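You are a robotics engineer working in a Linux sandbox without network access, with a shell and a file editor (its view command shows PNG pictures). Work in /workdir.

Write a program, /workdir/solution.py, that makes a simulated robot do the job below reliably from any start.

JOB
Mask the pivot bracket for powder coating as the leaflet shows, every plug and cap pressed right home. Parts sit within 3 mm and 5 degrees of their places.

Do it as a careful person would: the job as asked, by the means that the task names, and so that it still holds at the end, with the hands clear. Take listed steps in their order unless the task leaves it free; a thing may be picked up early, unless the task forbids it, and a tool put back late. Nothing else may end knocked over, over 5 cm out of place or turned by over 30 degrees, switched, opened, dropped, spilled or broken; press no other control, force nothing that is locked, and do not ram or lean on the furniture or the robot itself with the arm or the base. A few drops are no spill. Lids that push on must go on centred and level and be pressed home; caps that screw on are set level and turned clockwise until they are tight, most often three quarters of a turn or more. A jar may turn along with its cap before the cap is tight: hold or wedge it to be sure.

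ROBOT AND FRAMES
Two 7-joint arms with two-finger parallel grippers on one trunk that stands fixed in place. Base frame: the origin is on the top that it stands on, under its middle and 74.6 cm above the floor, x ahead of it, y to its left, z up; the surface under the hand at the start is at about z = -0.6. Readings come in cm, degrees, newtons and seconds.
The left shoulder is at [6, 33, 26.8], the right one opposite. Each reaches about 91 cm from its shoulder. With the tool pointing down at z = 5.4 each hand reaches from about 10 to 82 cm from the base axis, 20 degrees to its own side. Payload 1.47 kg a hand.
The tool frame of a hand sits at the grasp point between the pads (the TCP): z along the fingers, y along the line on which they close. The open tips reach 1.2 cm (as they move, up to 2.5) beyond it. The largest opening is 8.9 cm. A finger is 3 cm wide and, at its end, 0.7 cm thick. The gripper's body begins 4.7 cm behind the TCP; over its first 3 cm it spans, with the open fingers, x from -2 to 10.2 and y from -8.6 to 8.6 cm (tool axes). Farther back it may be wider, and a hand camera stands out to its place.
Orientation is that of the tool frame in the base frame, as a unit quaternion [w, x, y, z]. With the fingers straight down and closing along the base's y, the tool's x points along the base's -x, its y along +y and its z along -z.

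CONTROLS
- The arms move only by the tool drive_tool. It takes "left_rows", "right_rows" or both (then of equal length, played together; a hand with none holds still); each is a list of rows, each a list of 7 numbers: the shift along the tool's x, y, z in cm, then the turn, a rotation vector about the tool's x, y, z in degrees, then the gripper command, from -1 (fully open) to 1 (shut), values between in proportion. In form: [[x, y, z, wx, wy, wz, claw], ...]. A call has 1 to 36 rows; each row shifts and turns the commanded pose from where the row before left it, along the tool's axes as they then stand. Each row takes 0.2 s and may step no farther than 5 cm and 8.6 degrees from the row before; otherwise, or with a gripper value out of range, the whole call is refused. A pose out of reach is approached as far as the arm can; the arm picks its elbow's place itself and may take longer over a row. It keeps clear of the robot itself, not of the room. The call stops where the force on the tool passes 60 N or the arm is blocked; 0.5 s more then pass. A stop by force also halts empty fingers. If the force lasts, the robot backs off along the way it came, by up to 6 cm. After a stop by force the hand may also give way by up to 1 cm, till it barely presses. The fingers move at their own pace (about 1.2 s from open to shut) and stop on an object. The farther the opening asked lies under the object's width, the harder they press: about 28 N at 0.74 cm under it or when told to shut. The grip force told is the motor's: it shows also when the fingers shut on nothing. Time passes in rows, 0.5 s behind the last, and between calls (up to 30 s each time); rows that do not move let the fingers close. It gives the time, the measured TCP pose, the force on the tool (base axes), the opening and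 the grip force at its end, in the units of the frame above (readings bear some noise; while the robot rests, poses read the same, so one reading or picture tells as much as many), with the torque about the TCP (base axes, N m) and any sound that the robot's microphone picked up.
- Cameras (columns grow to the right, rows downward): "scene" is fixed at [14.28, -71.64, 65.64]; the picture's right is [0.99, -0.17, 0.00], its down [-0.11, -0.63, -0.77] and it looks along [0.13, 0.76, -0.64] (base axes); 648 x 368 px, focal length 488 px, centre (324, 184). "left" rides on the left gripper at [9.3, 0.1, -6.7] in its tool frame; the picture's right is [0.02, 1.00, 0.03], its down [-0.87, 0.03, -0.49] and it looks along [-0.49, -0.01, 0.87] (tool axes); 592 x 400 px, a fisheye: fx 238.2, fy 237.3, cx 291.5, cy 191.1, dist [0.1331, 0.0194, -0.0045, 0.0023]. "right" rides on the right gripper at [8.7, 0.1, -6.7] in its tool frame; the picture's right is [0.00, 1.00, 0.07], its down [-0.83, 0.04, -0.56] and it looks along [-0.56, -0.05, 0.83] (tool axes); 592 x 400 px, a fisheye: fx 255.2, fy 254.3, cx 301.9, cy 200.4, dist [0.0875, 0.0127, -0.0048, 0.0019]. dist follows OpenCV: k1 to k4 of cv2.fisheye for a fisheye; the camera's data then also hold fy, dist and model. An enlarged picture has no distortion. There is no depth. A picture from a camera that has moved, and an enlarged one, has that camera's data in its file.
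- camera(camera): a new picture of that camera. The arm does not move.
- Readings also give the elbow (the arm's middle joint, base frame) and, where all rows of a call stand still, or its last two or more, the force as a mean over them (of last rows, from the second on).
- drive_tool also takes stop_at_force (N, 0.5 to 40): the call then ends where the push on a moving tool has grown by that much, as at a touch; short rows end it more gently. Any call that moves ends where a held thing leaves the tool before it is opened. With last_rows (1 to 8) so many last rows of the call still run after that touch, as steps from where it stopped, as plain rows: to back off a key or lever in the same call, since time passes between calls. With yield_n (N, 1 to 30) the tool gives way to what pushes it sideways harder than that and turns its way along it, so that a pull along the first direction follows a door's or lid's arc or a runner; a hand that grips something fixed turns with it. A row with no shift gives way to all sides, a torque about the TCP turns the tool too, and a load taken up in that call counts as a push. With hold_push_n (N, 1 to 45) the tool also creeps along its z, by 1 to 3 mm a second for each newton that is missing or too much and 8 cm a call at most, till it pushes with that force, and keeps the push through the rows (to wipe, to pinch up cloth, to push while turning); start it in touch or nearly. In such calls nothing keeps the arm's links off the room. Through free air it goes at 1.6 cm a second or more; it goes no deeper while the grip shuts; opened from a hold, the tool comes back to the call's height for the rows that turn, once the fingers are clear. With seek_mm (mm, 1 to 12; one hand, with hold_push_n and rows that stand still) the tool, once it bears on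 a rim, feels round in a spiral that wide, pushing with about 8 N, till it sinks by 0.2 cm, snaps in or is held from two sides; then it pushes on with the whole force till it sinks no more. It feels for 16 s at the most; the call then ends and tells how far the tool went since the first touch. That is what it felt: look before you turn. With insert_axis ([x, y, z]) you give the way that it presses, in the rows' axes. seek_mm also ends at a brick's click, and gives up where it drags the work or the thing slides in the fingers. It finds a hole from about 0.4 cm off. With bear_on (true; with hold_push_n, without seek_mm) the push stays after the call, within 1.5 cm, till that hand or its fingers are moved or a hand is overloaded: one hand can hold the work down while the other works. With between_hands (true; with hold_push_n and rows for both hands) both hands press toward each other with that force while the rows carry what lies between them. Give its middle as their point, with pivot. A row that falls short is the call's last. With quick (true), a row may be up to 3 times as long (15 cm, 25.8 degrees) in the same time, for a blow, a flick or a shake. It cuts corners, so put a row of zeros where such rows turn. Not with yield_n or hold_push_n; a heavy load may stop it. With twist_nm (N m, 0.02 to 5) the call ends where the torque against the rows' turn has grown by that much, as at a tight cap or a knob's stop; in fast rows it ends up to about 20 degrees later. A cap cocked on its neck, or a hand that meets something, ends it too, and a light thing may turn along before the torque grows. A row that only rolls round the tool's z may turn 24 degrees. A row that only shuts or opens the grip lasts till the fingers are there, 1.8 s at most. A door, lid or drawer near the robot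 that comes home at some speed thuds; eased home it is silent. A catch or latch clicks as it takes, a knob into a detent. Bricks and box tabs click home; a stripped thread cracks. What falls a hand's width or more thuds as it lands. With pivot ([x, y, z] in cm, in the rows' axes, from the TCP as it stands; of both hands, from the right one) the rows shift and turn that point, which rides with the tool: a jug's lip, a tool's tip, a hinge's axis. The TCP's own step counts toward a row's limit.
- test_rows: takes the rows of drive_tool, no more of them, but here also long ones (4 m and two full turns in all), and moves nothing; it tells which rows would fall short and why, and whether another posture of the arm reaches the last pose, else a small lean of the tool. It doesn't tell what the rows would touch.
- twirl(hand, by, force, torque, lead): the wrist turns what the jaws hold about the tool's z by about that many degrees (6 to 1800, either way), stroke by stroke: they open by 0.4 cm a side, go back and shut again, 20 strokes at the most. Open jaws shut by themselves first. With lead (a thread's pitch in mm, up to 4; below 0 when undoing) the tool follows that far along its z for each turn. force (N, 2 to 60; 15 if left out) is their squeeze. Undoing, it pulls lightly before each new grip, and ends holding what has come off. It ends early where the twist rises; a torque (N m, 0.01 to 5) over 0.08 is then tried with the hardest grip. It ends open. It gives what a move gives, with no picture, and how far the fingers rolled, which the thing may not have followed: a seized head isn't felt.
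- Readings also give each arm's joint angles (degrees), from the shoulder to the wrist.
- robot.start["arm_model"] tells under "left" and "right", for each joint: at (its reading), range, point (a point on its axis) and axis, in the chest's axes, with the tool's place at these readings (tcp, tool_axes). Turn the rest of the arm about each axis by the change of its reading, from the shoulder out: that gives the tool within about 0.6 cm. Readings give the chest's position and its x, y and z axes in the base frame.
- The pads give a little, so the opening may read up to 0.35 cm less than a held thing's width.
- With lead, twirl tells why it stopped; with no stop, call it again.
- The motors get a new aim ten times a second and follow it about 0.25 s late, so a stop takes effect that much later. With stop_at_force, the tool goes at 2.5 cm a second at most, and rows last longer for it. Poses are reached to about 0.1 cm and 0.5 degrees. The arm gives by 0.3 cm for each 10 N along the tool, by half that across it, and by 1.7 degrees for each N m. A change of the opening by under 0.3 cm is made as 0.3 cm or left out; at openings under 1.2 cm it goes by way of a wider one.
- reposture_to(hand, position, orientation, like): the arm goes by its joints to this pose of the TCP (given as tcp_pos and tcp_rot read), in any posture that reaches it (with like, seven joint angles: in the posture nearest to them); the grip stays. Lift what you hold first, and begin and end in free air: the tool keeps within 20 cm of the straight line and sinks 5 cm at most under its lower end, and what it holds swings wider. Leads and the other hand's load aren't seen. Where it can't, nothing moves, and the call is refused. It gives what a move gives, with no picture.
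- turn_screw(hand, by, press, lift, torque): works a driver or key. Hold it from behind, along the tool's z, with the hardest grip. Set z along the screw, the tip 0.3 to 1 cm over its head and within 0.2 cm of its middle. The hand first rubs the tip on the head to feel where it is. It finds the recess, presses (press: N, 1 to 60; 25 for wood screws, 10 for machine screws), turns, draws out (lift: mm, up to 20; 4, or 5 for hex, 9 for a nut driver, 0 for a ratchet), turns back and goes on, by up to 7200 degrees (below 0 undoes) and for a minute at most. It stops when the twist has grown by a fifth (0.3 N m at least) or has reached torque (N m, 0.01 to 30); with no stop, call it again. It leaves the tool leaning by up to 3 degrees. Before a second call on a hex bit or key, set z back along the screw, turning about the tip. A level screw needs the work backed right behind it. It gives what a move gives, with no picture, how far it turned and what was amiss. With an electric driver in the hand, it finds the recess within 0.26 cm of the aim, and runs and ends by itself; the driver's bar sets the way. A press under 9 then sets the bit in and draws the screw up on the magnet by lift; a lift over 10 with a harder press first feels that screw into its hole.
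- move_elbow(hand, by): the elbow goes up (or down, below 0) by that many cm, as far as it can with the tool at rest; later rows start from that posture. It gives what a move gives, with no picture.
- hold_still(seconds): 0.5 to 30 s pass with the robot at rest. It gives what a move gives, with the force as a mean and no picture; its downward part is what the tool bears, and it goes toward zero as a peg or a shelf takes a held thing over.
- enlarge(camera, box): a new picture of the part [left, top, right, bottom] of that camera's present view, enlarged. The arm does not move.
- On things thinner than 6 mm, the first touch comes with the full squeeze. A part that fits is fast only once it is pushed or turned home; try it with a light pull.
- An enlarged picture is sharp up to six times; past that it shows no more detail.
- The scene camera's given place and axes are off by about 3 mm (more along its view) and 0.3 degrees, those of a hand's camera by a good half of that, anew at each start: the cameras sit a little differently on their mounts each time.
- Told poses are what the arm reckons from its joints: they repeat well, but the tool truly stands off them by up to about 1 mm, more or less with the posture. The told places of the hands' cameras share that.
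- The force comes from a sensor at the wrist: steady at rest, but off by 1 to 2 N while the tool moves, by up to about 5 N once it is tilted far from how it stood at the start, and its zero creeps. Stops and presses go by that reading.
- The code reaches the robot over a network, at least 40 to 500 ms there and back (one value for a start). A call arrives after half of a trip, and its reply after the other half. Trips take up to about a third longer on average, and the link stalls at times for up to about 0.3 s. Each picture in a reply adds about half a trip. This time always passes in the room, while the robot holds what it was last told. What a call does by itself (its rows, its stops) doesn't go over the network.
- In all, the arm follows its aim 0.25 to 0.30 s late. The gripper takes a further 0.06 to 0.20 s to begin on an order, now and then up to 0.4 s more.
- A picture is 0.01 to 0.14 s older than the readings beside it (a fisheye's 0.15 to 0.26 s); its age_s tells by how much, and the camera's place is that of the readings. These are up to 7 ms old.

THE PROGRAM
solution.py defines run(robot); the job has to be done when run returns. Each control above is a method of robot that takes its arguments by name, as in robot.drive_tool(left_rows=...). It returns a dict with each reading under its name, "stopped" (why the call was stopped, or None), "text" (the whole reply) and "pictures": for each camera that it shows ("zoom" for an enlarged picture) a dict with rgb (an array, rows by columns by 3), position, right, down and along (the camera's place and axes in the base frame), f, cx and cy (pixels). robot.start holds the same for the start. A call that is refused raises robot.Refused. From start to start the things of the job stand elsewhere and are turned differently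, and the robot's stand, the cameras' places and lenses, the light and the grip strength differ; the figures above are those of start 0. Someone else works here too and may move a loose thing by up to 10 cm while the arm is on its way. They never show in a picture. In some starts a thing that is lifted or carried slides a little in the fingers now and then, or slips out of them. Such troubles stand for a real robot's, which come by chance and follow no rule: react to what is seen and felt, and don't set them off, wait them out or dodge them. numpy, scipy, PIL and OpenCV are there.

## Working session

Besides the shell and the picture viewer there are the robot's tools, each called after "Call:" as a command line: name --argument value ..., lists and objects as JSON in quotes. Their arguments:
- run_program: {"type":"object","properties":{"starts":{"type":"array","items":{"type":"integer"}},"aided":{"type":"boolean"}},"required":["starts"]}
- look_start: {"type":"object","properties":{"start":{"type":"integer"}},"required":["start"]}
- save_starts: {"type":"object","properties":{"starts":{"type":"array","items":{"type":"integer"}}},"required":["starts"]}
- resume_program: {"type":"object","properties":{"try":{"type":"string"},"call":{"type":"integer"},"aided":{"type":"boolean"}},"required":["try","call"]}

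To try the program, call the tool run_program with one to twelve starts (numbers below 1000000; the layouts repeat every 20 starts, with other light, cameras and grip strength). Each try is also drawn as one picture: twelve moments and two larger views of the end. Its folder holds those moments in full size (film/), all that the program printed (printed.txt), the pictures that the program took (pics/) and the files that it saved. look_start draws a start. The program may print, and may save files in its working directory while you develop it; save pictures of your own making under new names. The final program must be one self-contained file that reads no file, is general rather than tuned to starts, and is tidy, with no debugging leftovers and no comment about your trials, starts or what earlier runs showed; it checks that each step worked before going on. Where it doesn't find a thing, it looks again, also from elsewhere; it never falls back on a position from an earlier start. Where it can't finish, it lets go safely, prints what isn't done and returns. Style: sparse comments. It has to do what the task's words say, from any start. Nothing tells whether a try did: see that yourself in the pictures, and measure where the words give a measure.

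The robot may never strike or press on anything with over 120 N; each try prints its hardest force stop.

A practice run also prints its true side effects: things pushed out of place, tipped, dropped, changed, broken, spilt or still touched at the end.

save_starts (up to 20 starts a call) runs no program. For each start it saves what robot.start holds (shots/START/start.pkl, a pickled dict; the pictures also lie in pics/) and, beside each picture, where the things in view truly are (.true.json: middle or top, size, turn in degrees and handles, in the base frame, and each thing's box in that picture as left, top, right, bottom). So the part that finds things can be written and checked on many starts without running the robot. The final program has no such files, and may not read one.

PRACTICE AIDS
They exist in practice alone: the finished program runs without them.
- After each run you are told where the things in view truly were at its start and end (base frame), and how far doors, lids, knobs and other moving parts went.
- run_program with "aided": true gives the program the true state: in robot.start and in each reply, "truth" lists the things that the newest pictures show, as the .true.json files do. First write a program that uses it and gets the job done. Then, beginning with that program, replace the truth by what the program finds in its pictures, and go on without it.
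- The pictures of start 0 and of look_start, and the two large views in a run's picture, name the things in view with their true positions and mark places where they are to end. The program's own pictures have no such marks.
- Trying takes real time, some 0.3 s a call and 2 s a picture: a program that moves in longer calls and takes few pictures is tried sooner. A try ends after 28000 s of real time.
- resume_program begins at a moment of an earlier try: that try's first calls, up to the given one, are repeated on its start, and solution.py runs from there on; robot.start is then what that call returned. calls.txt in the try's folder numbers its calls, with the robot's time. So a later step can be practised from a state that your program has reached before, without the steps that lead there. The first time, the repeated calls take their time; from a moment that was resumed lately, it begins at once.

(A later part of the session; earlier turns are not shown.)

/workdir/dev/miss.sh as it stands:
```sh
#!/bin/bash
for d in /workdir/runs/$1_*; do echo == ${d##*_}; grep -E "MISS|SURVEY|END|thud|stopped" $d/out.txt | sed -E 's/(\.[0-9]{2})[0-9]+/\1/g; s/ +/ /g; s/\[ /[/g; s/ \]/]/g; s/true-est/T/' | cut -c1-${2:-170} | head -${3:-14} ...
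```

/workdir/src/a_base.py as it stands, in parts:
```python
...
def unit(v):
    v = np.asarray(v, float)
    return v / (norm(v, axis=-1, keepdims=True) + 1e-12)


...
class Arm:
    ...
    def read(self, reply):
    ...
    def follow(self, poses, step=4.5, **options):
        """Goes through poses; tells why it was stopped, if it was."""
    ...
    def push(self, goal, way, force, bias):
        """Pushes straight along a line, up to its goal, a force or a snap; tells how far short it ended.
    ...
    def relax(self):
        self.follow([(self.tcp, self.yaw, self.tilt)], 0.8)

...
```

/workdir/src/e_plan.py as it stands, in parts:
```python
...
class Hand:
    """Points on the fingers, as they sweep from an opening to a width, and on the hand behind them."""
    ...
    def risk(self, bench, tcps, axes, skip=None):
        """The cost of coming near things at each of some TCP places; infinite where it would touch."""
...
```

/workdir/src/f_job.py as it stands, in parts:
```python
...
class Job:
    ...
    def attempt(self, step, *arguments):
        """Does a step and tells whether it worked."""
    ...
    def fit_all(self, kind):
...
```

```bash
cd /workdir && ls runs | sed 's/_.*//' | uniq -c | awk '{printf "%s:%s ",$2,$1}'; echo; for f in runs/01[0-9]_*/out.txt runs/02[0-3]_*/out.txt; do awk -v f=${f:5:12} '/FIT <large/{exit} /seated|push 50|MISS/{print f,$0}' $f; done | sed -E 's/ +/ /g; s/\[ /[/g; s/ \]/]/g; s/0\.([0-9]{2})/.\1/g' | cut -c1-175 | head -70
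```

```text
002:1 003:1 004:1 005:1 006:1 007:10 008:1 009:1 010:1 011:1 012:1 013:1 014:1 015:4 016:1 017:6 018:1 019:8 020:6 022:6 023:10 024:10 025:1 026:1 027:1 028:1 
014_start4/o 119 seated [.03 -.09 .02] 1 s.91 true-est [-.04 .06 .05] tilt 91
014_start4/o 174 seated [-.05 -.05 -.02] 0 s.94 true-est [-.08 0. .02] tilt 90
015_start0/o 133 seated [0.1 -.05 0.] 1 s.89 true-est [.11 -.02 -.06] tilt 90
015_start0/o 204 seated None true-est [-.96 19.23 -.09] tilt 90
015_start0/o 204 MISS in press : the part is not on its seat | [32.8 -8.45 1.93] -176.93218302809584 0 [17.3 17.8 41.6 120.6 -16. 47. -108.2] 2.29 0.2 ['press']
015_start0/o 289 seated [-.01 -.03 .01] 1 s.91 true-est [-.04 0. .11] tilt 88
015_start0/o 308 push 50 False .41/6 .40/14 .34/15 .32/28 .30/25 .31/49 .29/33 .32/1 lat [.02 -.13 -.29] 0N
015_start0/o 313 MISS in press : the part stands -1.9 mm proud | [32.94 -8.4 6.91] 183.81284695117202 0 [-65.3 8.6 105.9 149.8 -14.8 33.4 -130.5] 0.0 22.4 ['press']
015_start0/o 317 seated None true-est [.04 .03 .02] tilt 90
015_start0/o 317 MISS in press : the part is not on its seat | [32.93 -8.5 1.91] 182.78784091141026 0 [-75.1 18.7 116.6 147.2 -24.4 44.2 -121.8] 0.0 22.7 ['press']
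015_start0/o 387 MISS in fit_one : the part is no longer there | [37.16 -5.36 18.15] 97.58648195100028 -5 [-0.1 -6.7 42.6 130. 0.5 57.5 -55.8] 3.01 0.1 ['fit_one']
015_start0/o 401 MISS in fit_one : the part is no longer there | [36.86 1.09 18.14] -93.30432038847752 -5 [-6.9 -15. 43.6 135.9 7.1 58.2 -61.5] 3.04 0.1 ['fit_one']
015_start0/o 446 MISS in fit_one : the part is no longer there | [37.28 -1.89 18.66] -112.10784111934423 -5 [32.9 19.1 26.6 101.1 -14. 65.5 -47.3] 3.04 0.1 ['fit_one']
015_start0/o 507 MISS in fit_one : the part is no longer there | [34.09 14.29 18.04] 145.87355844609527 -5 [37. 19.9 27.6 101.8 -16.3 61.9 -74.6] 3.04 0.2 ['fit_one']
015_start0/o 517 MISS in fit_one : the part is no longer there | [35.6 -6.1 17.99] 127.51392117591209 -5 [15.3 -10.9 28.5 135.7 0.1 54.3 -84.] 3.04 0.1 ['fit_one']
015_start2/o 116 seated [.04 .05 -0.] 1 s.90 true-est [.06 0. .06] tilt 90
015_start2/o 179 seated [-.01 -.03 -0.] 0 s.92 true-est [.01 -.02 .06] tilt 89
015_start4/o 117 seated [.04 -.03 .01] 1 s.94 true-est [-.01 .15 .05] tilt 90
015_start4/o 169 seated [-.09 -0.1 .01] 1 s.94 true-est [-.11 .04 .04] tilt 90
015_start7/o 134 seated [-.08 -.03 -0.] 1 s.94 true-est [-.15 .13 .07] tilt 90
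015_start7/o 193 seated [-.19 -.11 -.03] 1 s.91 true-est [-.08 -.03 .07] tilt 90
016_start0/o 136 seated [.17 -.02 .01] 1 s.90 true-est [.13 -.01 -.04] tilt 90
016_start0/o 218 seated None true-est [-4.32 -.93 -2.75] tilt 101
016_start0/o 218 MISS in press : the part is not on its seat | [32.78 -8.54 1.79] -176.88988351226953 0 [18.4 17.8 40.4 120.5 -15.5 46.8 -108.6] 2.29 0.0 ['press']
017_start0/o 138 seated [.19 -.02 .02] 1 s.91 true-est [.13 -.11 .03] tilt 89
017_start0/o 211 seated [.01 .04 .01] 1 s.89 true-est [.02 .05 -.08] tilt 90
017_start1/o 137 seated [.02 -.04 -0.] 0 s.93 true-est [-.08 -.05 -.04] tilt 90
017_start1/o 204 seated [-.02 -.02 -.01] 0 s.93 true-est [-.03 -.02 .09] tilt 90
017_start2/o 120 seated [.02 .04 -.02] 1 s.87 true-est [.07 -.05 .04] tilt 90
017_start2/o 182 seated [.07 .06 -0.] 1 s.91 true-est [-0. .02 .03] tilt 90
017_start3/o 127 seated [-.02 .05 -.02] 0 s.94 true-est [-.06 -.07 .05] tilt 90
017_start3/o 180 seated [0.1 -.09 .02] 1 s.94 true-est [-.03 -.12 .01] tilt 90
017_start5/o 136 seated [.02 -.02 .01] 1 s.94 true-est [-.03 .02 .08] tilt 90
017_start5/o 290 MISS in insert : the part does not go on | [31.94 -17.82 7.54] -189.02829079852097 1.994226339283784 [38.6 37.1 26.3 94.5 -8.1 58.3 -123.2] 1.57 21.9 ['insert
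017_start5/o 360 seated [.05 -.05 .01] 0 s.95 true-est [-.01 -.08 0.1] tilt 89
017_start6/o 154 seated [.17 -0. .02] 1 s.93 true-est [.04 -.05 -.06] tilt 90
017_start6/o 218 seated [-.07 -.01 .02] 1 s.96 true-est [-0.1 -.02 .02] tilt 89
019_start12/ 201 seated True true-est [-.42 -0. -.03] tilt 93
019_start12/ 217 push 50 .96/5 .95/9 .94/13 .92/16 .90/20 .86/24 .82/27 .78/31 .73/34 .34/33 lat [0. -.03 -.16] 4N
019_start9/o 207 seated True true-est [-.21 -.11 .19] tilt 88
019_start9/o 218 push 50 .77/4 .74/8 .73/12 .73/16 .71/18 .43/19 lat [0. .02 -0.] 1N
020_start12/ 32 MISS in calibrate_hand : the bracket is not seen clearly | [38.14 -5.63 22.85] -151.25 5 [-70.6 -16.9 112.2 107.3 21.8 69.4 -117.3] 0.0 16.5 ['calibrate_hand']
022_start31/ 249 seated True true-est [-.51 -.04 .01] tilt 90
022_start31/ 258 push 50 .98/11 .94/17 .81/21 .42/19 lat [0. .03 -.12] 2N
```

```bash
cd /workdir && cat > solution.py <<'E'
def run(robot):
    s=robot.start
    r=robot.camera(camera='left')
    print(s['left_tcp_pos'],s['left_ft_force'],s['left_ft_torque'],[(t['centre'],t['tilt']) for t in r.get('truth',[]) if 'medium' in t['name']][0])
E
```

```text
(no output)
```

Call:
resume_program --try "024_start55" --call 165 --aided true

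```text
start 55: the program ran to its end; ended at 195 s after 1 calls; force stops 0; side effects: pm blue0 is still touched; picture: runs/029_start55/film.png
truly, at the start (base frame, cm): medium masking plug middle [33.9, 15.7, 1.6], turned 108.0 degrees; medium masking plug middle [37.0, 11.1, 1.6], turned 82.0 degrees; large masking plug middle [44.0, 25.6, 1.0], turned 27.0 degrees; small masking plug middle [26.3, 17.2, 1.6], turned -105.0 degrees; small masking plug middle [29.4, 12.6, 1.6], turned -29.0 degrees; small masking plug middle [32.5, 8.0, 1.6], turned 167.0 degrees; small masking plug middle [20.8, 29.5, 0.1], turned 147.0 degrees; small masking plug middle [24.8, 9.5, 1.6], turned 174.0 degrees; thin masking cap middle [39.0, -36.5, 2.5], turned 50.0 degrees; thin masking cap middle [44.2, -44.0, 2.5], turned -175.0 degrees; thin masking cap middle [34.5, -42.3, 2.5], turned 171.0 degrees; thin masking cap middle [39.6, -46.4, 2.5], turned 4.0 degrees; wide masking cap middle [39.6, -33.3, 2.8], turned 59.0 degrees; wide masking cap middle [33.5, -34.9, 2.8], turned -77.0 degrees; plug board middle [29.4, 12.6, 0.2], turned -56.0 degrees; peg board middle [38.5, -39.4, 0.7], turned -57.0 degrees
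truly, at the end (base frame, cm): medium masking plug middle [41.2, -20.3, 5.0], turned 141.0 degrees; medium masking plug middle [36.9, -1.6, 5.5], turned 110.0 degrees; large masking plug middle [44.0, 25.6, 1.0], turned 27.0 degrees; small masking plug middle [26.3, 17.2, 1.6], turned -105.0 degrees; small masking plug middle [29.4, 12.6, 1.6], turned -29.0 degrees; small masking plug middle [32.5, 8.0, 1.6], turned 167.0 degrees; small masking plug middle [20.8, 29.5, 0.1], turned 147.0 degrees; small masking plug middle [24.8, 9.5, 1.6], turned 174.0 degrees; thin masking cap middle [39.0, -36.5, 2.5], turned 50.0 degrees; thin masking cap middle [44.2, -44.0, 2.5], turned -175.0 degrees; thin masking cap middle [34.5, -42.3, 2.5], turned 171.0 degrees; thin masking cap middle [39.6, -46.4, 2.5], turned 4.0 degrees; wide masking cap middle [39.6, -33.3, 2.8], turned 59.0 degrees; wide masking cap middle [33.5, -34.9, 2.8], turned -77.0 degrees; peg board middle [38.5, -39.4, 0.7], turned -57.0 degrees; leaflet middle [63.9, -11.3, 12.6], turned -84.0 degrees
[39.1, -20.85, 6.27] [-26.6, 0.0, -10.8] [-0.06, 0.53, 0.18] ([41.2, -20.3, 5.0], 117)
```

Call:
resume_program --try "024_start55" --call 162 --aided true

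```text
start 55: the program ran to its end; ended at 192 s after 1 calls; force stops 0; side effects: pm blue0 is still touched; picture: runs/030_start55/film.png
truly, at the start (base frame, cm): medium masking plug middle [33.9, 15.7, 1.6], turned 108.0 degrees; medium masking plug middle [37.0, 11.1, 1.6], turned 82.0 degrees; large masking plug middle [44.0, 25.6, 1.0], turned 27.0 degrees; small masking plug middle [26.3, 17.2, 1.6], turned -105.0 degrees; small masking plug middle [29.4, 12.6, 1.6], turned -29.0 degrees; small masking plug middle [32.5, 8.0, 1.6], turned 167.0 degrees; small masking plug middle [20.8, 29.5, 0.1], turned 147.0 degrees; small masking plug middle [24.8, 9.5, 1.6], turned 174.0 degrees; thin masking cap middle [39.0, -36.5, 2.5], turned 50.0 degrees; thin masking cap middle [44.2, -44.0, 2.5], turned -175.0 degrees; thin masking cap middle [34.5, -42.3, 2.5], turned 171.0 degrees; thin masking cap middle [39.6, -46.4, 2.5], turned 4.0 degrees; wide masking cap middle [39.6, -33.3, 2.8], turned 59.0 degrees; wide masking cap middle [33.5, -34.9, 2.8], turned -77.0 degrees; plug board middle [29.4, 12.6, 0.2], turned -56.0 degrees; peg board middle [38.5, -39.4, 0.7], turned -57.0 degrees
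truly, at the end (base frame, cm): medium masking plug middle [40.8, -20.5, 5.5], turned 115.0 degrees; medium masking plug middle [36.9, -1.6, 5.5], turned 110.0 degrees; large masking plug middle [44.0, 25.6, 1.0], turned 27.0 degrees; small masking plug middle [26.3, 17.2, 1.6], turned -105.0 degrees; small masking plug middle [29.4, 12.6, 1.6], turned -29.0 degrees; small masking plug middle [32.5, 8.0, 1.6], turned 167.0 degrees; small masking plug middle [20.8, 29.5, 0.1], turned 147.0 degrees; small masking plug middle [24.8, 9.5, 1.6], turned 174.0 degrees; thin masking cap middle [39.0, -36.5, 2.5], turned 50.0 degrees; thin masking cap middle [44.2, -44.0, 2.5], turned -175.0 degrees; thin masking cap middle [34.5, -42.3, 2.5], turned 171.0 degrees; thin masking cap middle [39.6, -46.4, 2.5], turned 4.0 degrees; wide masking cap middle [39.6, -33.3, 2.8], turned 59.0 degrees; wide masking cap middle [33.5, -34.9, 2.8], turned -77.0 degrees; peg board middle [38.5, -39.4, 0.7], turned -57.0 degrees; leaflet middle [63.9, -11.3, 12.6], turned -84.0 degrees
[38.62, -21.03, 6.69] [-20.5, -0.8, -3.2] [-0.03, 0.35, 0.05] ([40.8, -20.5, 5.5], 97)
```

Call:
resume_program --try "024_start55" --call 159 --aided true

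```text
start 55: the program ran to its end; ended at 189 s after 1 calls; force stops 0; side effects: pm blue0 is still touched; picture: runs/031_start55/film.png
truly, at the start (base frame, cm): medium masking plug middle [33.9, 15.7, 1.6], turned 108.0 degrees; medium masking plug middle [37.0, 11.1, 1.6], turned 82.0 degrees; large masking plug middle [44.0, 25.6, 1.0], turned 27.0 degrees; small masking plug middle [26.3, 17.2, 1.6], turned -105.0 degrees; small masking plug middle [29.4, 12.6, 1.6], turned -29.0 degrees; small masking plug middle [32.5, 8.0, 1.6], turned 167.0 degrees; small masking plug middle [20.8, 29.5, 0.1], turned 147.0 degrees; small masking plug middle [24.8, 9.5, 1.6], turned 174.0 degrees; thin masking cap middle [39.0, -36.5, 2.5], turned 50.0 degrees; thin masking cap middle [44.2, -44.0, 2.5], turned -175.0 degrees; thin masking cap middle [34.5, -42.3, 2.5], turned 171.0 degrees; thin masking cap middle [39.6, -46.4, 2.5], turned 4.0 degrees; wide masking cap middle [39.6, -33.3, 2.8], turned 59.0 degrees; wide masking cap middle [33.5, -34.9, 2.8], turned -77.0 degrees; plug board middle [29.4, 12.6, 0.2], turned -56.0 degrees; peg board middle [38.5, -39.4, 0.7], turned -57.0 degrees
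truly, at the end (base frame, cm): medium masking plug middle [40.8, -20.5, 5.5], turned 110.0 degrees; medium masking plug middle [36.9, -1.6, 5.5], turned 110.0 degrees; large masking plug middle [44.0, 25.6, 1.0], turned 27.0 degrees; small masking plug middle [26.3, 17.2, 1.6], turned -105.0 degrees; small masking plug middle [29.4, 12.6, 1.6], turned -29.0 degrees; small masking plug middle [32.5, 8.0, 1.6], turned 167.0 degrees; small masking plug middle [20.8, 29.5, 0.1], turned 147.0 degrees; small masking plug middle [24.8, 9.5, 1.6], turned 174.0 degrees; thin masking cap middle [39.0, -36.5, 2.5], turned 50.0 degrees; thin masking cap middle [44.2, -44.0, 2.5], turned -175.0 degrees; thin masking cap middle [34.5, -42.3, 2.5], turned 171.0 degrees; thin masking cap middle [39.6, -46.4, 2.5], turned 4.0 degrees; wide masking cap middle [39.6, -33.3, 2.8], turned 59.0 degrees; wide masking cap middle [33.5, -34.9, 2.8], turned -77.0 degrees; peg board middle [38.5, -39.4, 0.7], turned -57.0 degrees; leaflet middle [63.9, -11.3, 12.6], turned -84.0 degrees
[38.41, -21.14, 6.7] [-12.4, 0.3, -0.2] [-0.03, 0.18, 0.06] ([40.8, -20.5, 5.5], 94)
```

```bash
cd /workdir && cat > dev/pushstat.py <<'E'
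import glob,re,sys,numpy as np
R={}
for f in sorted(glob.glob('runs/0*_start*/out.txt')):
    if int(f[5:8])<int(sys.argv[1]): continue
    L=open(f).read().split('\n');kind=None;sq=0
    for i,l in enumerate(L):
        m=re.search(r'FIT <(\w+)',l)
        if m: kind=m[1]
        m=re.search(r'inspect.* w ([\d.]+) ([\d.]+)',l)
        if m: sq=float(m[2])
        if ' push 5 ' in l:
            a=re.findall(r'(-?[\d.]+)/(-?\d+)',l)
            nxt=[x for x in L[i+1:i+6] if 'slid' not in x and '!' not in x][0]
            b=re.findall(r'(-?[\d.]+)/(-?\d+)',nxt) if ' push 17 ' in nxt else None
            R.setdefault(kind,[]).append((float(a[-1][0]),int(a[-1][1]),l.split()[-1],(float(b[-1][0]),int(b[-1][1]),nxt.split()[-1]) if b else None,sq,f[5:8]+'_'+f.split('start')[1].split('/')[0],l.split()[0]))
for k,v in R.items():
    print(k,len(v),np.histogram([x[0] for x in v],np.arange(0,1.11,0.1))[0])
    for x in sorted(v,key=lambda x:-x[0]):
        if x[0]>float(sys.argv[2]): print('  ',*x)
E
python3 dev/pushstat.py 19 0.56 | tr -d "'(),"
```

```text
medium 63 [ 2  2  5  9 19 21  4  0  0  0  0]
   0.65 6 2N 0.19 18 3N 27.6 022_35 230
   0.64 7 1N None 16.7 019_13 174
   0.61 7 3N -0.08 13 2N 13.5 020_12 188
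   0.61 7 3N 0.19 17 4N 20.1 022_19 131
   0.58 5 2N -0.02 15 1N 19.2 023_44 142
   0.57 7 3N 0.09 18 3N 20.3 022_19 188
   0.57 6 4N 0.07 18 3N 20.3 022_35 160
   0.57 9 2N 0.13 17 4N 19.1 023_43 162
   0.57 6 3N 0.01 15 2N 22.7 023_45 247
large 42 [ 1  2  2  3  8 15  4  5  0  2  0]
   0.92 13 3N None 21.6 019_11 347
   0.92 8 5N None 21.7 019_11 376
   0.79 11 5N None 21.7 019_11 362
   0.78 9 2N None 19.0 025_55 251
   0.73 10 3N None 20.4 020_15 236
   0.73 5 2N None 22.6 022_35 305
   0.72 10 4N None 21.9 019_11 370
   0.69 8 4N None 21.4 019_11 332
   0.66 9 3N 0.25 19 1N 22.1 022_35 315
   0.66 11 4N 0.21 19 1N 21.4 023_42 256
   0.61 7 3N None 22.2 019_11 354
   0.6 11 3N None 21.7 019_11 323
   0.58 5 1N None 21.6 019_11 339
   0.58 10 3N 0.12 18 2N 22.3 020_14 225
   0.58 9 3N -0.16 16 1N 20.9 023_44 257
   0.57 6 2N -0.01 16 1N 15.5 020_12 309
   0.57 6 1N 0.2 17 0N 15.8 023_40 264
small 162 [ 6  2  7 20 48 64  9  1  1  0  0]
   0.84 6 3N None 20.9 022_16 433
   0.71 6 1N None 21.3 019_3 510
   0.67 11 2N 0.24 18 1N 21.8 020_11 704
   0.63 6 1N None 21.5 019_3 523
   0.63 8 2N 0.18 20 2N 21.6 022_19 347
   0.63 6 1N 0.11 21 3N 20.9 025_55 573
   0.62 11 1N None 20.9 019_3 543
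   0.62 8 2N 0.23 18 2N 21.8 022_16 440
   0.61 6 1N None 21.3 019_3 517
   0.61 7 2N 0.16 19 3N 20.6 020_9 454
   0.61 5 0N 0.19 21 1N 23.3 022_35 615
   0.6 5 1N None 21.1 019_3 530
   0.6 5 2N None 21.1 019_3 550
   0.6 7 0N 0.18 18 1N 23.0 020_14 386
   0.6 7 1N 0.15 17 4N 21.6 023_42 362
   0.6 10 4N 0.14 22 4N 20.9 023_43 380
   0.59 6 1N None 21.4 019_3 536
   0.59 9 3N 0.1 20 2N 20.2 022_16 289
   0.59 11 4N 0.03 15 2N 22.0 022_17 431
   0.59 6 1N 0.1 23 1N 21.4 023_49 429
   0.58 10 3N 0.2 20 2N 21.9 022_35 472
   0.58 9 4N 0.17 21 2N 21.9 023_43 520
   0.57 9 2N 0.19 21 3N 22.0 022_16 385
   0.57 6 1N 0.03 15 2N 22.6 022_18 384
   0.57 6 1N 0.04 18 1N 16.9 022_31 394
   0.57 6 1N 0.16 18 2N 17.3 023_41 353
   0.57 7 2N 0.16 20 1N 18.1 023_41 574
thin 47 [3 4 6 4 2 1 0 1 0 8 4]
   1.21 9 2N -0.24 15 0N 9.1 019_10 840
   1.19 9 2N -0.04 10 2N 8.3 019_13 1018
   1.15 9 2N 1.12 17 1N 16.3 019_9 760
   1.15 11 3N 1.13 19 4N 17.0 019_9 984
   1.14 10 4N -0.26 9 6N 9.3 019_11 907
   1.14 8 1N 1.11 20 6N 17.0 019_9 970
   1.14 10 5N -0.01 6 3N 16.0 019_9 999
   1.13 8 2N 0.01 6 1N 10.0 019_11 1168
   1.13 11 3N 1.1 17 2N 11.8 019_9 949
   1.13 14 6N 1.11 20 3N 17.1 019_9 977
   1.12 13 4N -0.06 11 2N 9.0 019_5 1058
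   1.12 7 1N 1.1 19 4N 16.7 019_9 963
   1.12 11 4N 1.09 18 4N 16.2 019_9 992
   1.1 12 5N 1.07 20 7N 16.7 019_9 956
   1.08 5 2N 1.05 17 1N 8.3 019_3 737
   1.03 5 1N -0.05 4 2N 6.7 019_12 869
   1.0 14 5N -0.08 14 5N 8.6 019_11 974
   0.98 10 1N -0.34 3 6N 9.2 019_3 671
   0.98 10 3N 0.15 18 3N 16.4 019_8 560
   0.98 10 3N 0.89 19 1N 10.7 019_9 751
   0.96 11 4N 0.95 23 4N 11.6 019_9 854
   0.95 8 3N 0.9 18 2N 15.7 019_9 771
   0.95 13 4N 0.95 17 4N 16.8 019_9 874
   0.94 10 3N 0.93 22 2N 16.2 019_9 863
   0.9 7 1N -0.05 7 2N 8.9 019_12 977
   0.76 9 3N -0.01 11 2N 7.8 019_13 871
wide 13 [5 4 1 0 0 0 0 0 0 1 0]
   0.95 7 3N 0.94 23 1N 28.0 019_9 1243
```

```bash
cd /workdir && cat > dev/probe.py <<'E'


KINDS_RUN=[BLUE,GREEN,RED]
PF=open('probe.txt','w')
def start_plug(self, seat, mouth, way):
    arm = self.arm
    off=seat.tries==1
    if off:
        a=np.radians(77*len([s for s in self.bench.seats if s.filled])+30)
        mouth=mouth+0.3*(np.cos(a)*arm.axes[:,1]+np.sin(a)*unit(np.cross(arm.axes[:,1],way)))
    bias, snaps, goal, home = arm.force, arm.snaps, mouth + 0.8 * way, mouth + seat.stroke * way
    a=arm.push(goal, way, TOUCH_FORCE, bias); b=arm.push(goal, way, ENTRY_FORCE, bias)
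    out=[seat.kind.name,'off' if off else 'on ','sq %.0f'%arm.squeeze,'%.2f %.2f'%(a,b),'snap' if arm.snaps>snaps else '']
    arm.relax()
    y=arm.axes[:,1];c=arm.aim.copy()
    def rep(n):
        f=arm.force-bias;out.append('%s[%.2f %.1f | %.2f %.1f]'%(n,(goal-arm.tcp)@way,f@way,(arm.tcp-c)@y,f@y))
    rep('relax')
    for n,d in (('+y',0.15*y),('-y',-0.15*y),('0',0*y),('pull',-0.12*way),('pull',-0.24*way)):
        arm.follow([(c+d,arm.yaw,arm.tilt)],0.15);rep(n)
    print(*out,file=PF,flush=True)
    if off and a>0.68: return False
    if arm.push(goal, way, ENTRY_FORCE, bias)>0.45: return False
    hand = Hand(2 * BLUE.radius, 2 * BLUE.radius + 0.7)
    has_room = np.isfinite(hand.risk(self.bench, home[None], arm.axes, seat)[0])
    if seat.kind is BLUE and arm.snaps == snaps and has_room:
        arm.push(home + 0.25 * way, way, HOME_FORCE - 4, bias)
    return True
Job.start_plug=start_plug
def run(robot):
    job = Job(robot)
    job.attempt(job.find_bracket, 0)
    for kind in KINDS_RUN:
        job.fit_all(kind)
E
cat src/*.py dev/probe.py dev/exp.py > solution.py
```

```text
(no output)
```

Call:
run_program --starts '[55,12,44]' --aided true

```text
start 55: the program ran to its end; ended at 778 s after 778 calls; force stops 2, the hardest at 60 N; side effects: the hand isn't clear of pm red3; picture: runs/032_start55/film.png
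truly, at the start (base frame, cm): medium masking plug middle [33.9, 15.7, 1.6], turned 108.0 degrees; medium masking plug middle [37.0, 11.1, 1.6], turned 82.0 degrees; large masking plug middle [44.0, 25.6, 1.0], turned 27.0 degrees; small masking plug middle [26.3, 17.2, 1.6], turned -105.0 degrees; small masking plug middle [29.4, 12.6, 1.6], turned -29.0 degrees; small masking plug middle [32.5, 8.0, 1.6], turned 167.0 degrees; small masking plug middle [20.8, 29.5, 0.1], turned 147.0 degrees; small masking plug middle [24.8, 9.5, 1.6], turned 174.0 degrees; thin masking cap middle [39.0, -36.5, 2.5], turned 50.0 degrees; thin masking cap middle [44.2, -44.0, 2.5], turned -175.0 degrees; thin masking cap middle [34.5, -42.3, 2.5], turned 171.0 degrees; thin masking cap middle [39.6, -46.4, 2.5], turned 4.0 degrees; wide masking cap middle [39.6, -33.3, 2.8], turned 59.0 degrees; wide masking cap middle [33.5, -34.9, 2.8], turned -77.0 degrees; plug board middle [29.4, 12.6, 0.2], turned -56.0 degrees; peg board middle [38.5, -39.4, 0.7], turned -57.0 degrees
truly, at the end (base frame, cm): medium masking plug middle [41.9, -20.1, 5.5], turned 105.0 degrees; medium masking plug middle [37.0, -1.5, 5.5], turned 106.0 degrees; large masking plug middle [38.4, -11.1, 4.0], turned -65.0 degrees; small masking plug middle [31.4, -2.6, 2.2], turned -120.0 degrees; small masking plug middle [36.5, -21.9, 2.2], turned -41.0 degrees; small masking plug middle [33.6, -12.4, 2.2], turned 162.0 degrees; small masking plug middle [44.6, -14.1, 8.2], turned -121.0 degrees; small masking plug middle [42.3, -5.4, 8.2], turned 176.0 degrees; thin masking cap middle [39.0, -36.5, 2.5], turned 50.0 degrees; thin masking cap middle [44.2, -44.0, 2.5], turned -175.0 degrees; thin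 masking cap middle [34.5, -42.3, 2.5], turned 171.0 degrees; thin masking cap middle [39.6, -46.4, 2.5], turned 4.0 degrees; wide masking cap middle [39.6, -33.3, 2.8], turned 59.0 degrees; wide masking cap middle [33.5, -34.9, 2.8], turned -77.0 degrees; leaflet middle [63.9, -11.3, 12.6], turned -84.0 degrees; peg board middle [38.5, -39.4, 0.7], turned -57.0 degrees

start 12: the program ran to its end; ended at 1373 s after 1244 calls; force stops 1, the hardest at 60 N; side effects: the hand isn't clear of pm red2; picture: runs/032_start12/film.png
truly, at the start (base frame, cm): medium masking plug middle [26.3, 17.1, 1.4], turned -166.0 degrees; medium masking plug middle [26.5, 11.6, 1.4], turned 134.0 degrees; large masking plug middle [26.2, 22.6, 1.4], turned 89.0 degrees; small masking plug middle [20.7, 22.4, 1.4], turned -138.0 degrees; small masking plug middle [20.8, 16.9, 1.4], turned 144.0 degrees; small masking plug middle [37.3, 14.4, -0.1], turned 79.0 degrees; small masking plug middle [18.8, 32.6, -0.1], turned -12.0 degrees; small masking plug middle [15.3, 16.8, 1.4], turned 53.0 degrees; thin masking cap middle [41.5, -35.5, 2.3], turned 42.0 degrees; thin masking cap middle [43.2, -40.9, 2.3], turned -148.0 degrees; thin masking cap middle [34.7, -37.6, 2.3], turned 58.0 degrees; thin masking cap middle [38.3, -41.5, 2.3], turned -44.0 degrees; wide masking cap middle [38.6, -28.6, 2.6], turned 114.0 degrees; wide masking cap middle [31.7, -33.8, 2.6], turned 74.0 degrees; leaflet middle [62.6, -10.5, 12.4], turned -76.0 degrees; plug board middle [20.8, 16.9, 0.0], turned -88.0 degrees
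truly, at the end (base frame, cm): medium masking plug middle [26.3, 17.1, 1.4], turned -165.0 degrees; medium masking plug middle [26.6, 11.6, 1.4], turned 133.0 degrees; large masking plug middle [38.5, -5.1, 3.8], turned 17.0 degrees; small masking plug middle [35.5, -15.7, 2.0], turned -80.0 degrees; small masking plug middle [32.4, 4.1, 2.0], turned 112.0 degrees; small masking plug middle [44.4, -8.7, 8.0], turned 146.0 degrees; small masking plug middle [43.0, 0.2, 8.0], turned -107.0 degrees; small masking plug middle [33.6, -5.8, 2.0], turned 98.0 degrees; thin masking cap middle [41.5, -35.5, 2.3], turned 42.0 degrees; thin masking cap middle [43.2, -40.9, 2.3], turned -148.0 degrees; thin masking cap middle [34.7, -37.6, 2.3], turned 58.0 degrees; thin masking cap middle [38.3, -41.5, 2.3], turned -44.0 degrees; wide masking cap middle [38.6, -28.6, 2.6], turned 114.0 degrees; wide masking cap middle [31.7, -33.8, 2.6], turned 74.0 degrees; leaflet middle [62.6, -10.5, 12.4], turned -76.0 degrees; peg board middle [37.6, -36.8, 0.5], turned -73.0 degrees

start 44: the program ran to its end; ended at 851 s after 752 calls; force stops 0; side effects: the hand isn't clear of pm red2; picture: runs/032_start44/film.png
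truly, at the start (base frame, cm): medium masking plug middle [26.9, 12.2, 2.1], turned 5.0 degrees; medium masking plug middle [27.3, 6.7, 2.1], turned 157.0 degrees; large masking plug middle [35.9, 30.5, 1.5], turned -144.0 degrees; small masking plug middle [21.0, 17.2, 2.1], turned -145.0 degrees; small masking plug middle [21.4, 11.8, 2.1], turned 66.0 degrees; small masking plug middle [21.8, 6.3, 2.1], turned 80.0 degrees; small masking plug middle [15.5, 16.8, 2.1], turned -60.0 degrees; small masking plug middle [15.9, 11.4, 2.1], turned -175.0 degrees; thin masking cap middle [28.6, -41.7, 3.0], turned -31.0 degrees; thin masking cap middle [42.6, -42.6, 0.5], turned -147.0 degrees; thin masking cap middle [24.8, -41.2, 3.0], turned -176.0 degrees; thin masking cap middle [20.7, -48.2, 3.0], turned -46.0 degrees; wide masking cap middle [27.9, -37.5, 3.3], turned -39.0 degrees; wide masking cap middle [22.6, -37.4, 3.3], turned 9.0 degrees; plug board middle [21.4, 11.8, 0.8], turned -86.0 degrees; peg board middle [25.9, -42.5, 1.3], turned -101.0 degrees
truly, at the end (base frame, cm): medium masking plug middle [37.7, -20.5, 6.1], turned -88.0 degrees; medium masking plug middle [36.8, -1.3, 6.1], turned 93.0 degrees; large masking plug middle [36.1, -11.0, 4.6], turned 110.0 degrees; small masking plug middle [31.1, -1.1, 2.8], turned 169.0 degrees; small masking plug middle [31.2, -11.2, 2.7], turned 54.0 degrees; small masking plug middle [41.5, -15.2, 8.8], turned 41.0 degrees; small masking plug middle [41.2, -6.2, 8.8], turned 0.0 degrees; small masking plug middle [31.9, -21.1, 2.8], turned -129.0 degrees; thin masking cap middle [28.6, -41.7, 3.0], turned -31.0 degrees; thin masking cap middle [42.6, -42.6, 0.5], turned -147.0 degrees; thin masking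 cap middle [24.8, -41.2, 3.0], turned -176.0 degrees; thin masking cap middle [20.7, -48.2, 3.0], turned -46.0 degrees; wide masking cap middle [27.9, -37.5, 3.3], turned -39.0 degrees; wide masking cap middle [22.6, -37.4, 3.3], turned 9.0 degrees; leaflet middle [60.9, -21.6, 13.1], turned -94.0 degrees; peg board middle [25.9, -42.5, 1.3], turned -101.0 degrees
```

```bash
cd /workdir && cat runs/032_*/probe.txt | sed -E 's/0\.([0-9]{2})/.\1/g; s/ plug//'; dev/miss.sh 032 150 | grep -v "heard: snap"
```

```text
large off sq 16 .84 .70  relax[.79 0.6 | -.06 -0.5] +y[.78 0.3 | .08 -0.2] -y[.81 0.2 | -.19 -0.1] 0[.82 0.1 | -.11 0.1] pull[.93 0.1 | -.07 0.0] pull[1.06 0.2 | -.07 -0.1]
large on  sq 16 .55 .04  relax[.08 2.6 | -.04 -2.3] +y[.10 2.6 | -.02 -3.9] -y[.12 0.1 | -.06 1.5] 0[.12 1.5 | -.05 -1.2] pull[.13 3.8 | -.05 -2.2] pull[.18 5.7 | -.03 -3.0]
small off sq 16 .79 .55  relax[.54 -3.7 | -.06 1.3] +y[.54 -2.5 | -.02 -1.0] -y[.56 0.0 | -.21 0.0] 0[.56 -2.5 | -.19 -0.6] pull[.63 0.2 | -.09 0.0] pull[.71 0.2 | -.06 -0.0]
small on  sq 16 .43 .02  relax[.03 0.1 | -.02 -2.5] +y[.05 1.0 | .01 -3.9] -y[.05 -1.9 | -.04 2.1] 0[.06 -0.6 | -.03 0.3] pull[.08 2.2 | -.02 -0.6] pull[.14 4.4 | -.02 -0.4]
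small off sq 16 .74 .46  relax[.47 -1.9 | .04 -1.2] +y[.34 -0.7 | .32 -0.4] -y[.42 -1.9 | .10 3.7] 0[.41 -0.9 | .11 2.5] pull[.53 0.0 | .22 0.0] pull[.61 0.1 | .12 0.3]
small on  sq 16 .32 -.09  relax[-.09 -0.9 | -.01 -2.7] +y[-.08 -0.6 | .00 -3.9] -y[-.08 -2.2 | -.01 -1.3] 0[-.08 -1.7 | -.00 -2.8] pull[-.08 0.0 | .01 -3.7] pull[-.07 2.1 | .01 -4.8]
small off sq 16 .76 .51  relax[.58 -0.4 | .06 -0.1] +y[.58 0.1 | .22 -0.2] -y[.56 0.1 | -.09 0.0] 0[.54 0.0 | .04 0.0] pull[.68 0.1 | .02 0.1] pull[.77 0.3 | .04 0.1]
small on  sq 16 .31 -.08  relax[-.07 0.3 | .02 -3.0] +y[-.07 0.6 | .02 -3.2] -y[-.06 -2.0 | -.02 2.5] 0[-.06 -0.6 | -.00 0.4] pull[-.06 2.3 | -.00 -0.6] pull[.00 3.9 | -.00 -0.9]
small off sq 16 .74 .24  relax[.25 -0.9 | -.03 0.1] +y[.27 -0.1 | .11 -0.3] -y[.27 0.2 | -.17 0.0] 0[.26 0.2 | -.02 -0.1] pull[.40 0.5 | -.04 -0.2] pull[.48 0.4 | -.04 -0.2]
small off sq 15 .71 .19  relax[.22 -1.2 | .02 -0.1] +y[.23 -0.6 | .18 -0.4] -y[.18 0.0 | -.11 -0.2] 0[.22 -0.2 | -.03 -0.2] pull[.35 -0.3 | .01 -0.1] pull[.45 -0.3 | .01 -0.2]
small on  sq 15 .56 .04  relax[.08 -3.6 | .01 0.7] +y[.18 -2.9 | .11 -1.4] -y[.14 -3.6 | -.05 1.9] 0[.15 -2.7 | -.03 0.0] pull[.20 -2.6 | .06 0.3] pull[.20 -0.8 | .06 -0.3]
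small on  sq 16 .71 .12  relax[.13 -1.1 | -.05 -0.1] +y[.13 -2.0 | .02 -2.3] -y[.10 -2.7 | -.07 1.9] 0[.12 -2.6 | -.12 0.3] pull[.21 0.0 | -.05 -0.4] pull[.29 0.2 | -.05 -0.5]
small off sq 18 .78 .42  relax[.47 -0.1 | -.08 0.8] +y[.51 0.0 | .11 0.4] -y[.48 0.1 | -.23 0.6] 0[.49 -0.2 | -.04 0.4] pull[.58 0.0 | -.06 0.4] pull[.70 0.1 | -.06 0.1]
small on  sq 18 .49 .45  relax[.58 -1.5 | -.03 0.6] +y[.59 -1.3 | .09 -0.3] -y[.59 -2.6 | -.11 1.9] 0[.60 -1.0 | -.10 1.3] pull[.68 -0.2 | .03 0.3] pull[.79 -0.1 | .03 0.1]
medium off sq 20 .90 .88  relax[.90 -2.1 | -.04 -0.8] +y[.90 -2.6 | .00 -2.0] -y[.90 -4.4 | -.04 3.0] 0[.90 -2.2 | -.02 -0.1] pull[.90 -0.5 | -.03 -0.1] pull[1.03 0.2 | .06 0.3]
medium on  sq 20 .37 .04  relax[.04 -2.5 | -.02 -1.0] +y[.05 -3.0 | .00 -3.0] -y[.04 -5.3 | -.04 3.3] 0[.04 -3.1 | -.03 -0.3] pull[.04 -1.2 | -.03 -0.1] pull[.04 2.0 | -.03 -1.9]
medium off sq 20 .75 .77  relax[.81 -2.1 | -.05 -0.3] +y[.80 -2.7 | .04 -1.8] -y[.81 -3.4 | -.04 1.6] 0[.79 -2.4 | -.04 -0.7] pull[.79 -1.3 | -.04 -0.6] pull[.89 -0.1 | .05 -0.5]
medium on  sq 20 .46 .01  relax[.02 -3.8 | -.02 -1.1] +y[.02 -2.9 | -.02 -2.9] -y[.02 -4.4 | -.04 1.9] 0[.01 -3.9 | -.03 -1.1] pull[.01 -3.3 | -.03 -0.2] pull[.01 -0.9 | -.02 -3.2]
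large off sq 22 .80 .79  relax[.78 -0.9 | .04 -0.5] +y[.76 0.1 | .21 -0.6] -y[.79 -0.1 | -.13 -0.2] 0[.79 0.1 | .05 0.1] pull[.87 0.1 | .05 -0.2] pull[.99 0.1 | .04 -0.4]
large on  sq 21 .24 .04  relax[.04 0.2 | -.01 -1.4] +y[.04 1.3 | .00 -4.4] -y[.04 -0.3 | -.02 0.7] 0[.04 0.6 | -.02 -1.2] pull[.04 2.8 | -.02 -2.2] pull[.04 5.0 | -.01 -2.9]
small off sq 21 .86 .86  relax[.82 -0.7 | .13 -0.4] +y[.82 -0.5 | .23 -0.3] -y[.80 -0.4 | -.04 -0.1] 0[.84 -0.8 | .10 0.3] pull[.94 0.0 | .11 0.0] pull[1.01 -0.2 | .11 -0.0]
small on  sq 22 .44 .02  relax[.01 -2.6 | -.01 -2.4] +y[.02 0.9 | .01 -6.0] -y[.02 -0.6 | -.02 -1.8] 0[.02 -2.2 | -.02 -2.6] pull[.02 2.4 | -.01 -4.9] pull[.02 4.8 | .01 -6.2]
small off sq 22 .79 .79  relax[.80 -0.6 | .15 -0.4] +y[.77 -0.3 | .25 -0.4] -y[.77 0.1 | -.05 0.3] 0[.80 0.3 | .06 -0.1] pull[.89 0.4 | .08 0.1] pull[.99 0.1 | .06 0.4]
small on  sq 22 .42 -.01  relax[-.01 -2.6 | .00 -2.1] +y[.00 1.2 | .03 -5.2] -y[-.01 -2.2 | -.01 0.5] 0[-.01 -0.1 | .01 -3.1] pull[-.01 2.0 | .01 -2.7] pull[.00 4.5 | .01 -3.8]
small off sq 22 .81 .81  relax[.81 -0.9 | .02 -0.6] +y[.78 -0.7 | .13 -0.5] -y[.79 -2.5 | -.11 1.0] 0[.78 -1.2 | -.03 -0.3] pull[.88 -0.2 | -.01 -0.4] pull[.96 -0.2 | -.02 -0.2]
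small on  sq 22 .50 .01  relax[.01 -0.6 | -.04 -0.8] +y[.01 1.3 | -.01 -4.6] -y[.01 -1.7 | -.06 2.3] 0[.01 -0.8 | -.05 0.9] pull[.01 1.4 | -.05 -0.4] pull[.01 4.4 | -.04 -1.2]
small off sq 22 .78 .78  relax[.94 0.2 | .07 0.1] +y[.81 0.3 | .28 -0.1] -y[.82 0.2 | -.07 0.1] 0[.81 0.2 | .07 -0.3] pull[.91 0.2 | .14 0.1] pull[1.08 0.2 | .15 -0.2]
small on  sq 22 .42 .04  relax[.04 3.3 | -.01 -3.4] +y[.04 4.1 | .01 -6.0] -y[.04 2.8 | -.02 -1.5] 0[.04 3.9 | -.01 -3.2] pull[.05 5.9 | -.01 -4.5] pull[.05 7.9 | -.01 -5.5]
small off sq 23 .81 .79  relax[.84 0.2 | -.01 -0.2] +y[.90 0.1 | .09 -0.4] -y[.90 0.2 | -.19 -0.6] 0[.88 0.1 | -.04 -0.5] pull[.97 -0.1 | -.03 -0.5] pull[1.08 -0.1 | -.01 -0.2]
small on  sq 24 .40 .08  relax[.10 -1.1 | -.03 0.2] +y[.10 1.1 | .00 -4.6] -y[.08 -1.7 | -.07 2.5] 0[.08 -0.7 | -.05 0.4] pull[.08 1.6 | -.05 -0.5] pull[.09 3.4 | -.05 -1.5]
medium off sq 17 .76 .48  relax[.50 -2.7 | -.04 0.1] +y[.49 -1.8 | -.01 -0.8] -y[.41 -0.3 | -.21 -0.0] 0[.44 -0.3 | -.12 -0.3] pull[.53 -0.1 | -.09 -0.2] pull[.66 0.1 | -.16 -0.0]
medium on  sq 17 .27 -.16  relax[-.15 -2.7 | -.04 0.2] +y[-.14 -1.7 | -.03 -1.8] -y[-.14 -2.2 | -.08 3.8] 0[-.14 -3.2 | -.07 1.3] pull[-.14 -0.6 | -.07 2.1] pull[-.14 2.0 | -.07 2.0]
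medium off sq 17 .78 .49  relax[.51 -2.0 | .01 -0.1] +y[.51 -2.0 | .17 -1.1] -y[.50 -3.3 | -.04 2.3] 0[.50 -2.7 | -.02 -0.4] pull[.50 -1.4 | -.02 0.3] pull[.56 0.1 | .05 0.2]
medium on  sq 17 .52 .50  relax[.35 -1.2 | .08 0.3] +y[.37 -1.3 | .11 -1.8] -y[.38 -1.3 | -.10 0.6] 0[.37 -1.0 | .05 -0.4] pull[.43 -0.1 | .11 0.0] pull[.58 -0.2 | .02 -0.3]
large off sq 20 .82 .68  relax[.69 -1.7 | .03 1.2] +y[.72 -0.3 | .11 0.0] -y[.71 -1.6 | -.02 2.6] 0[.71 0.0 | .05 0.1] pull[.80 0.0 | .04 0.1] pull[1.01 -0.1 | .05 0.1]
large on  sq 20 .55 .11  relax[.12 0.9 | -.01 -2.0] +y[.16 2.7 | .01 -3.8] -y[.19 -1.1 | -.04 2.2] 0[.19 -0.4 | -.04 0.5] pull[.20 2.3 | -.03 -2.1] pull[.21 4.4 | -.03 -1.7]
small off sq 20 .87 .62  relax[.62 -0.5 | -.13 -0.7] +y[.71 -0.3 | .05 -0.6] -y[.73 -0.3 | -.26 -0.4] 0[.67 -0.2 | -.13 -0.3] pull[.81 -0.1 | -.11 -0.5] pull[.89 -0.4 | -.11 -0.3]
small on  sq 20 .48 .06  relax[.08 -2.9 | -.05 2.4] +y[.09 1.3 | -.03 -0.5] -y[.10 -2.7 | -.07 5.3] 0[.10 -2.1 | -.06 4.1] pull[.10 0.2 | -.06 3.0] pull[.12 2.6 | -.06 2.8]
small off sq 20 .47 -.15  relax[-.15 -0.8 | -.05 -2.9] +y[-.14 0.4 | -.03 -6.2] -y[-.16 -2.8 | -.08 -0.1] 0[-.16 -1.1 | -.05 -4.0] pull[-.15 1.0 | -.04 -5.1] pull[-.14 2.6 | -.03 -6.0]
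small off sq 19 .73 .65  relax[.64 -0.2 | .08 -0.1] +y[.64 -1.0 | .18 -0.4] -y[.66 -0.1 | -.11 0.0] 0[.65 -0.3 | .06 -0.1] pull[.73 -0.3 | .08 -0.4] pull[.85 -0.3 | .08 -0.4]
small on  sq 19 .60 .18  relax[.19 -0.4 | -.01 -2.6] +y[.21 0.4 | .02 -4.8] -y[.21 -1.4 | -.01 1.0] 0[.22 -0.1 | -.00 -1.6] pull[.21 2.1 | .04 -3.4] pull[.29 3.6 | .03 -3.8]
small off sq 20 .87 .67  relax[.67 -3.1 | .01 -0.1] +y[.67 -2.9 | .10 -1.4] -y[.70 -1.6 | -.10 0.2] 0[.70 -2.7 | -.07 -1.6] pull[.67 -1.2 | .04 0.1] pull[.88 -0.2 | .07 0.0]
small on  sq 20 .47 .07  relax[.07 -1.1 | -.03 -0.3] +y[.09 1.4 | .01 -4.5] -y[.10 -3.5 | -.03 2.0] 0[.10 -3.1 | -.02 0.9] pull[.10 -0.9 | -.02 -0.0] pull[.13 3.3 | -.02 -1.4]
small off sq 21 .83 .57  relax[.59 -1.1 | -.06 -0.4] +y[.54 0.0 | .10 0.2] -y[.57 -2.5 | -.00 5.4] 0[.57 -1.8 | -.01 4.0] pull[.57 -0.5 | -.01 3.0] pull[.88 0.0 | -.17 -0.1]
small on  sq 21 .51 .28  relax[.40 -3.0 | -.05 0.1] +y[.44 -3.3 | -.00 -1.0] -y[.46 -5.1 | -.09 4.7] 0[.46 -3.0 | -.07 0.5] pull[.50 -1.9 | -.05 0.1] pull[.56 -0.3 | -.03 0.6]
== start12
 130 MISS in pick : the grip missed | [27.57 11.9 3.45] -165.0 60 [7.4 30.5 13.8 125.1 25.7 78.7 -160.1] 2.52 0.1 ['pick']
 160 MISS in pick : the grip missed | [26.32 18.22 3.49] -89.85 59.87 [-9.6 5.2 1.3 168.2 78.1 61. -172.5] 2.52 0.0 ['pick']
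 190 MISS in pick : the grip missed | [26.94 12.4 3.56] -120.00 55 [-1.1 11.9 12.4 152.9 60.6 59.6 -162.] 2.52 0.0 ['pick']
 218 MISS in pick : the grip missed | [27.46 17.33 3.47] -165.0 60 [-1.2 28.5 15.5 128.7 19.5 78.9 -162.7] 2.52 0.0 ['pick']
 252 MISS in pick : the grip missed | [27.06 10.87 3.63] 120.12 55.86 [-86.2 -36.5 129.7 131.8 101.7 75.7 -148.6] 2.52 0.0 ['pick']
 290 MISS in pick : the grip missed | [27.41 17.04 3.4] 180.0 60 [16.2 82.5 63.2 66.3 -13.5 90.2 -114.7] 2.52 0.1 ['pick']
 334 MISS in pick : the grip missed | [27.42 12.04 3.53] 210.00 55 [28.1 82. 62.3 52.6 -26.8 113. -132.5] 2.52 0.0 ['pick']
 369 MISS in pick : the grip missed | [26.89 16.17 3.54] 119.84 54.88 [-14.6 70. 63.6 130.5 -21.5 7.6 -74.4] 2.52 0.0 ['pick']
 398 MISS in pick : the part has moved | [26.52 11.76 8.71] -119.99 -30 [-18.4 -48.2 85.4 151. 26.5 55. -81.9] 2.52 0.0 ['pick']
 415 MISS in pick : the part has moved | [26.26 17.23 8.79] -105.0 -30 [-18.2 -45.7 79.3 155.5 23.6 58.2 -72.8] 2.52 0.1 ['pick']
 422 SURVEY 0
 437 SURVEY 1
 479 SURVEY 2
 508 SURVEY 3
   inspects 16 picks 11  <F [58.91 51.84 -0.98] -14.4> [2, 1, 5, 4, 3] 13s
== start44
 384 ! ['heard: thud'] stopped in row 6 (left hand): the held thing left the tool; the commanded pose is now the F [0.6 -0.2 0.3]
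 384 MISS in go : stopped in row 6 (left hand): the held thing left the tool; the commanded pose is now the measured one | [27.96 -4.96 14.02] -135.18
 851 END 8 (<F [36.19 -10.97 2.22] 2.3> <F [36.13 -10.95 2.2] 2.3>) cpu 49 elbow 34.71
   inspects 16 picks 10  <F [63.69 38.34 -0.2 ] -14.4> [2, 1, 5, 4, 2] 13s
== start55
 252 ! [] stopped in row 2 (left hand): the arm was blocked; the commanded pose is now the measured F [-1.6 0.1 0.1]
 778 END 8 (<F [38.46 -11.18 1.68] 14.6> <F [38.48 -11.18 1.65] 14.7>) cpu 45 elbow 32.5
   inspects 16 picks 9  <F [52.16 48.   -0.75] 18.8> [2, 1, 5, 4, 2] 13s
```

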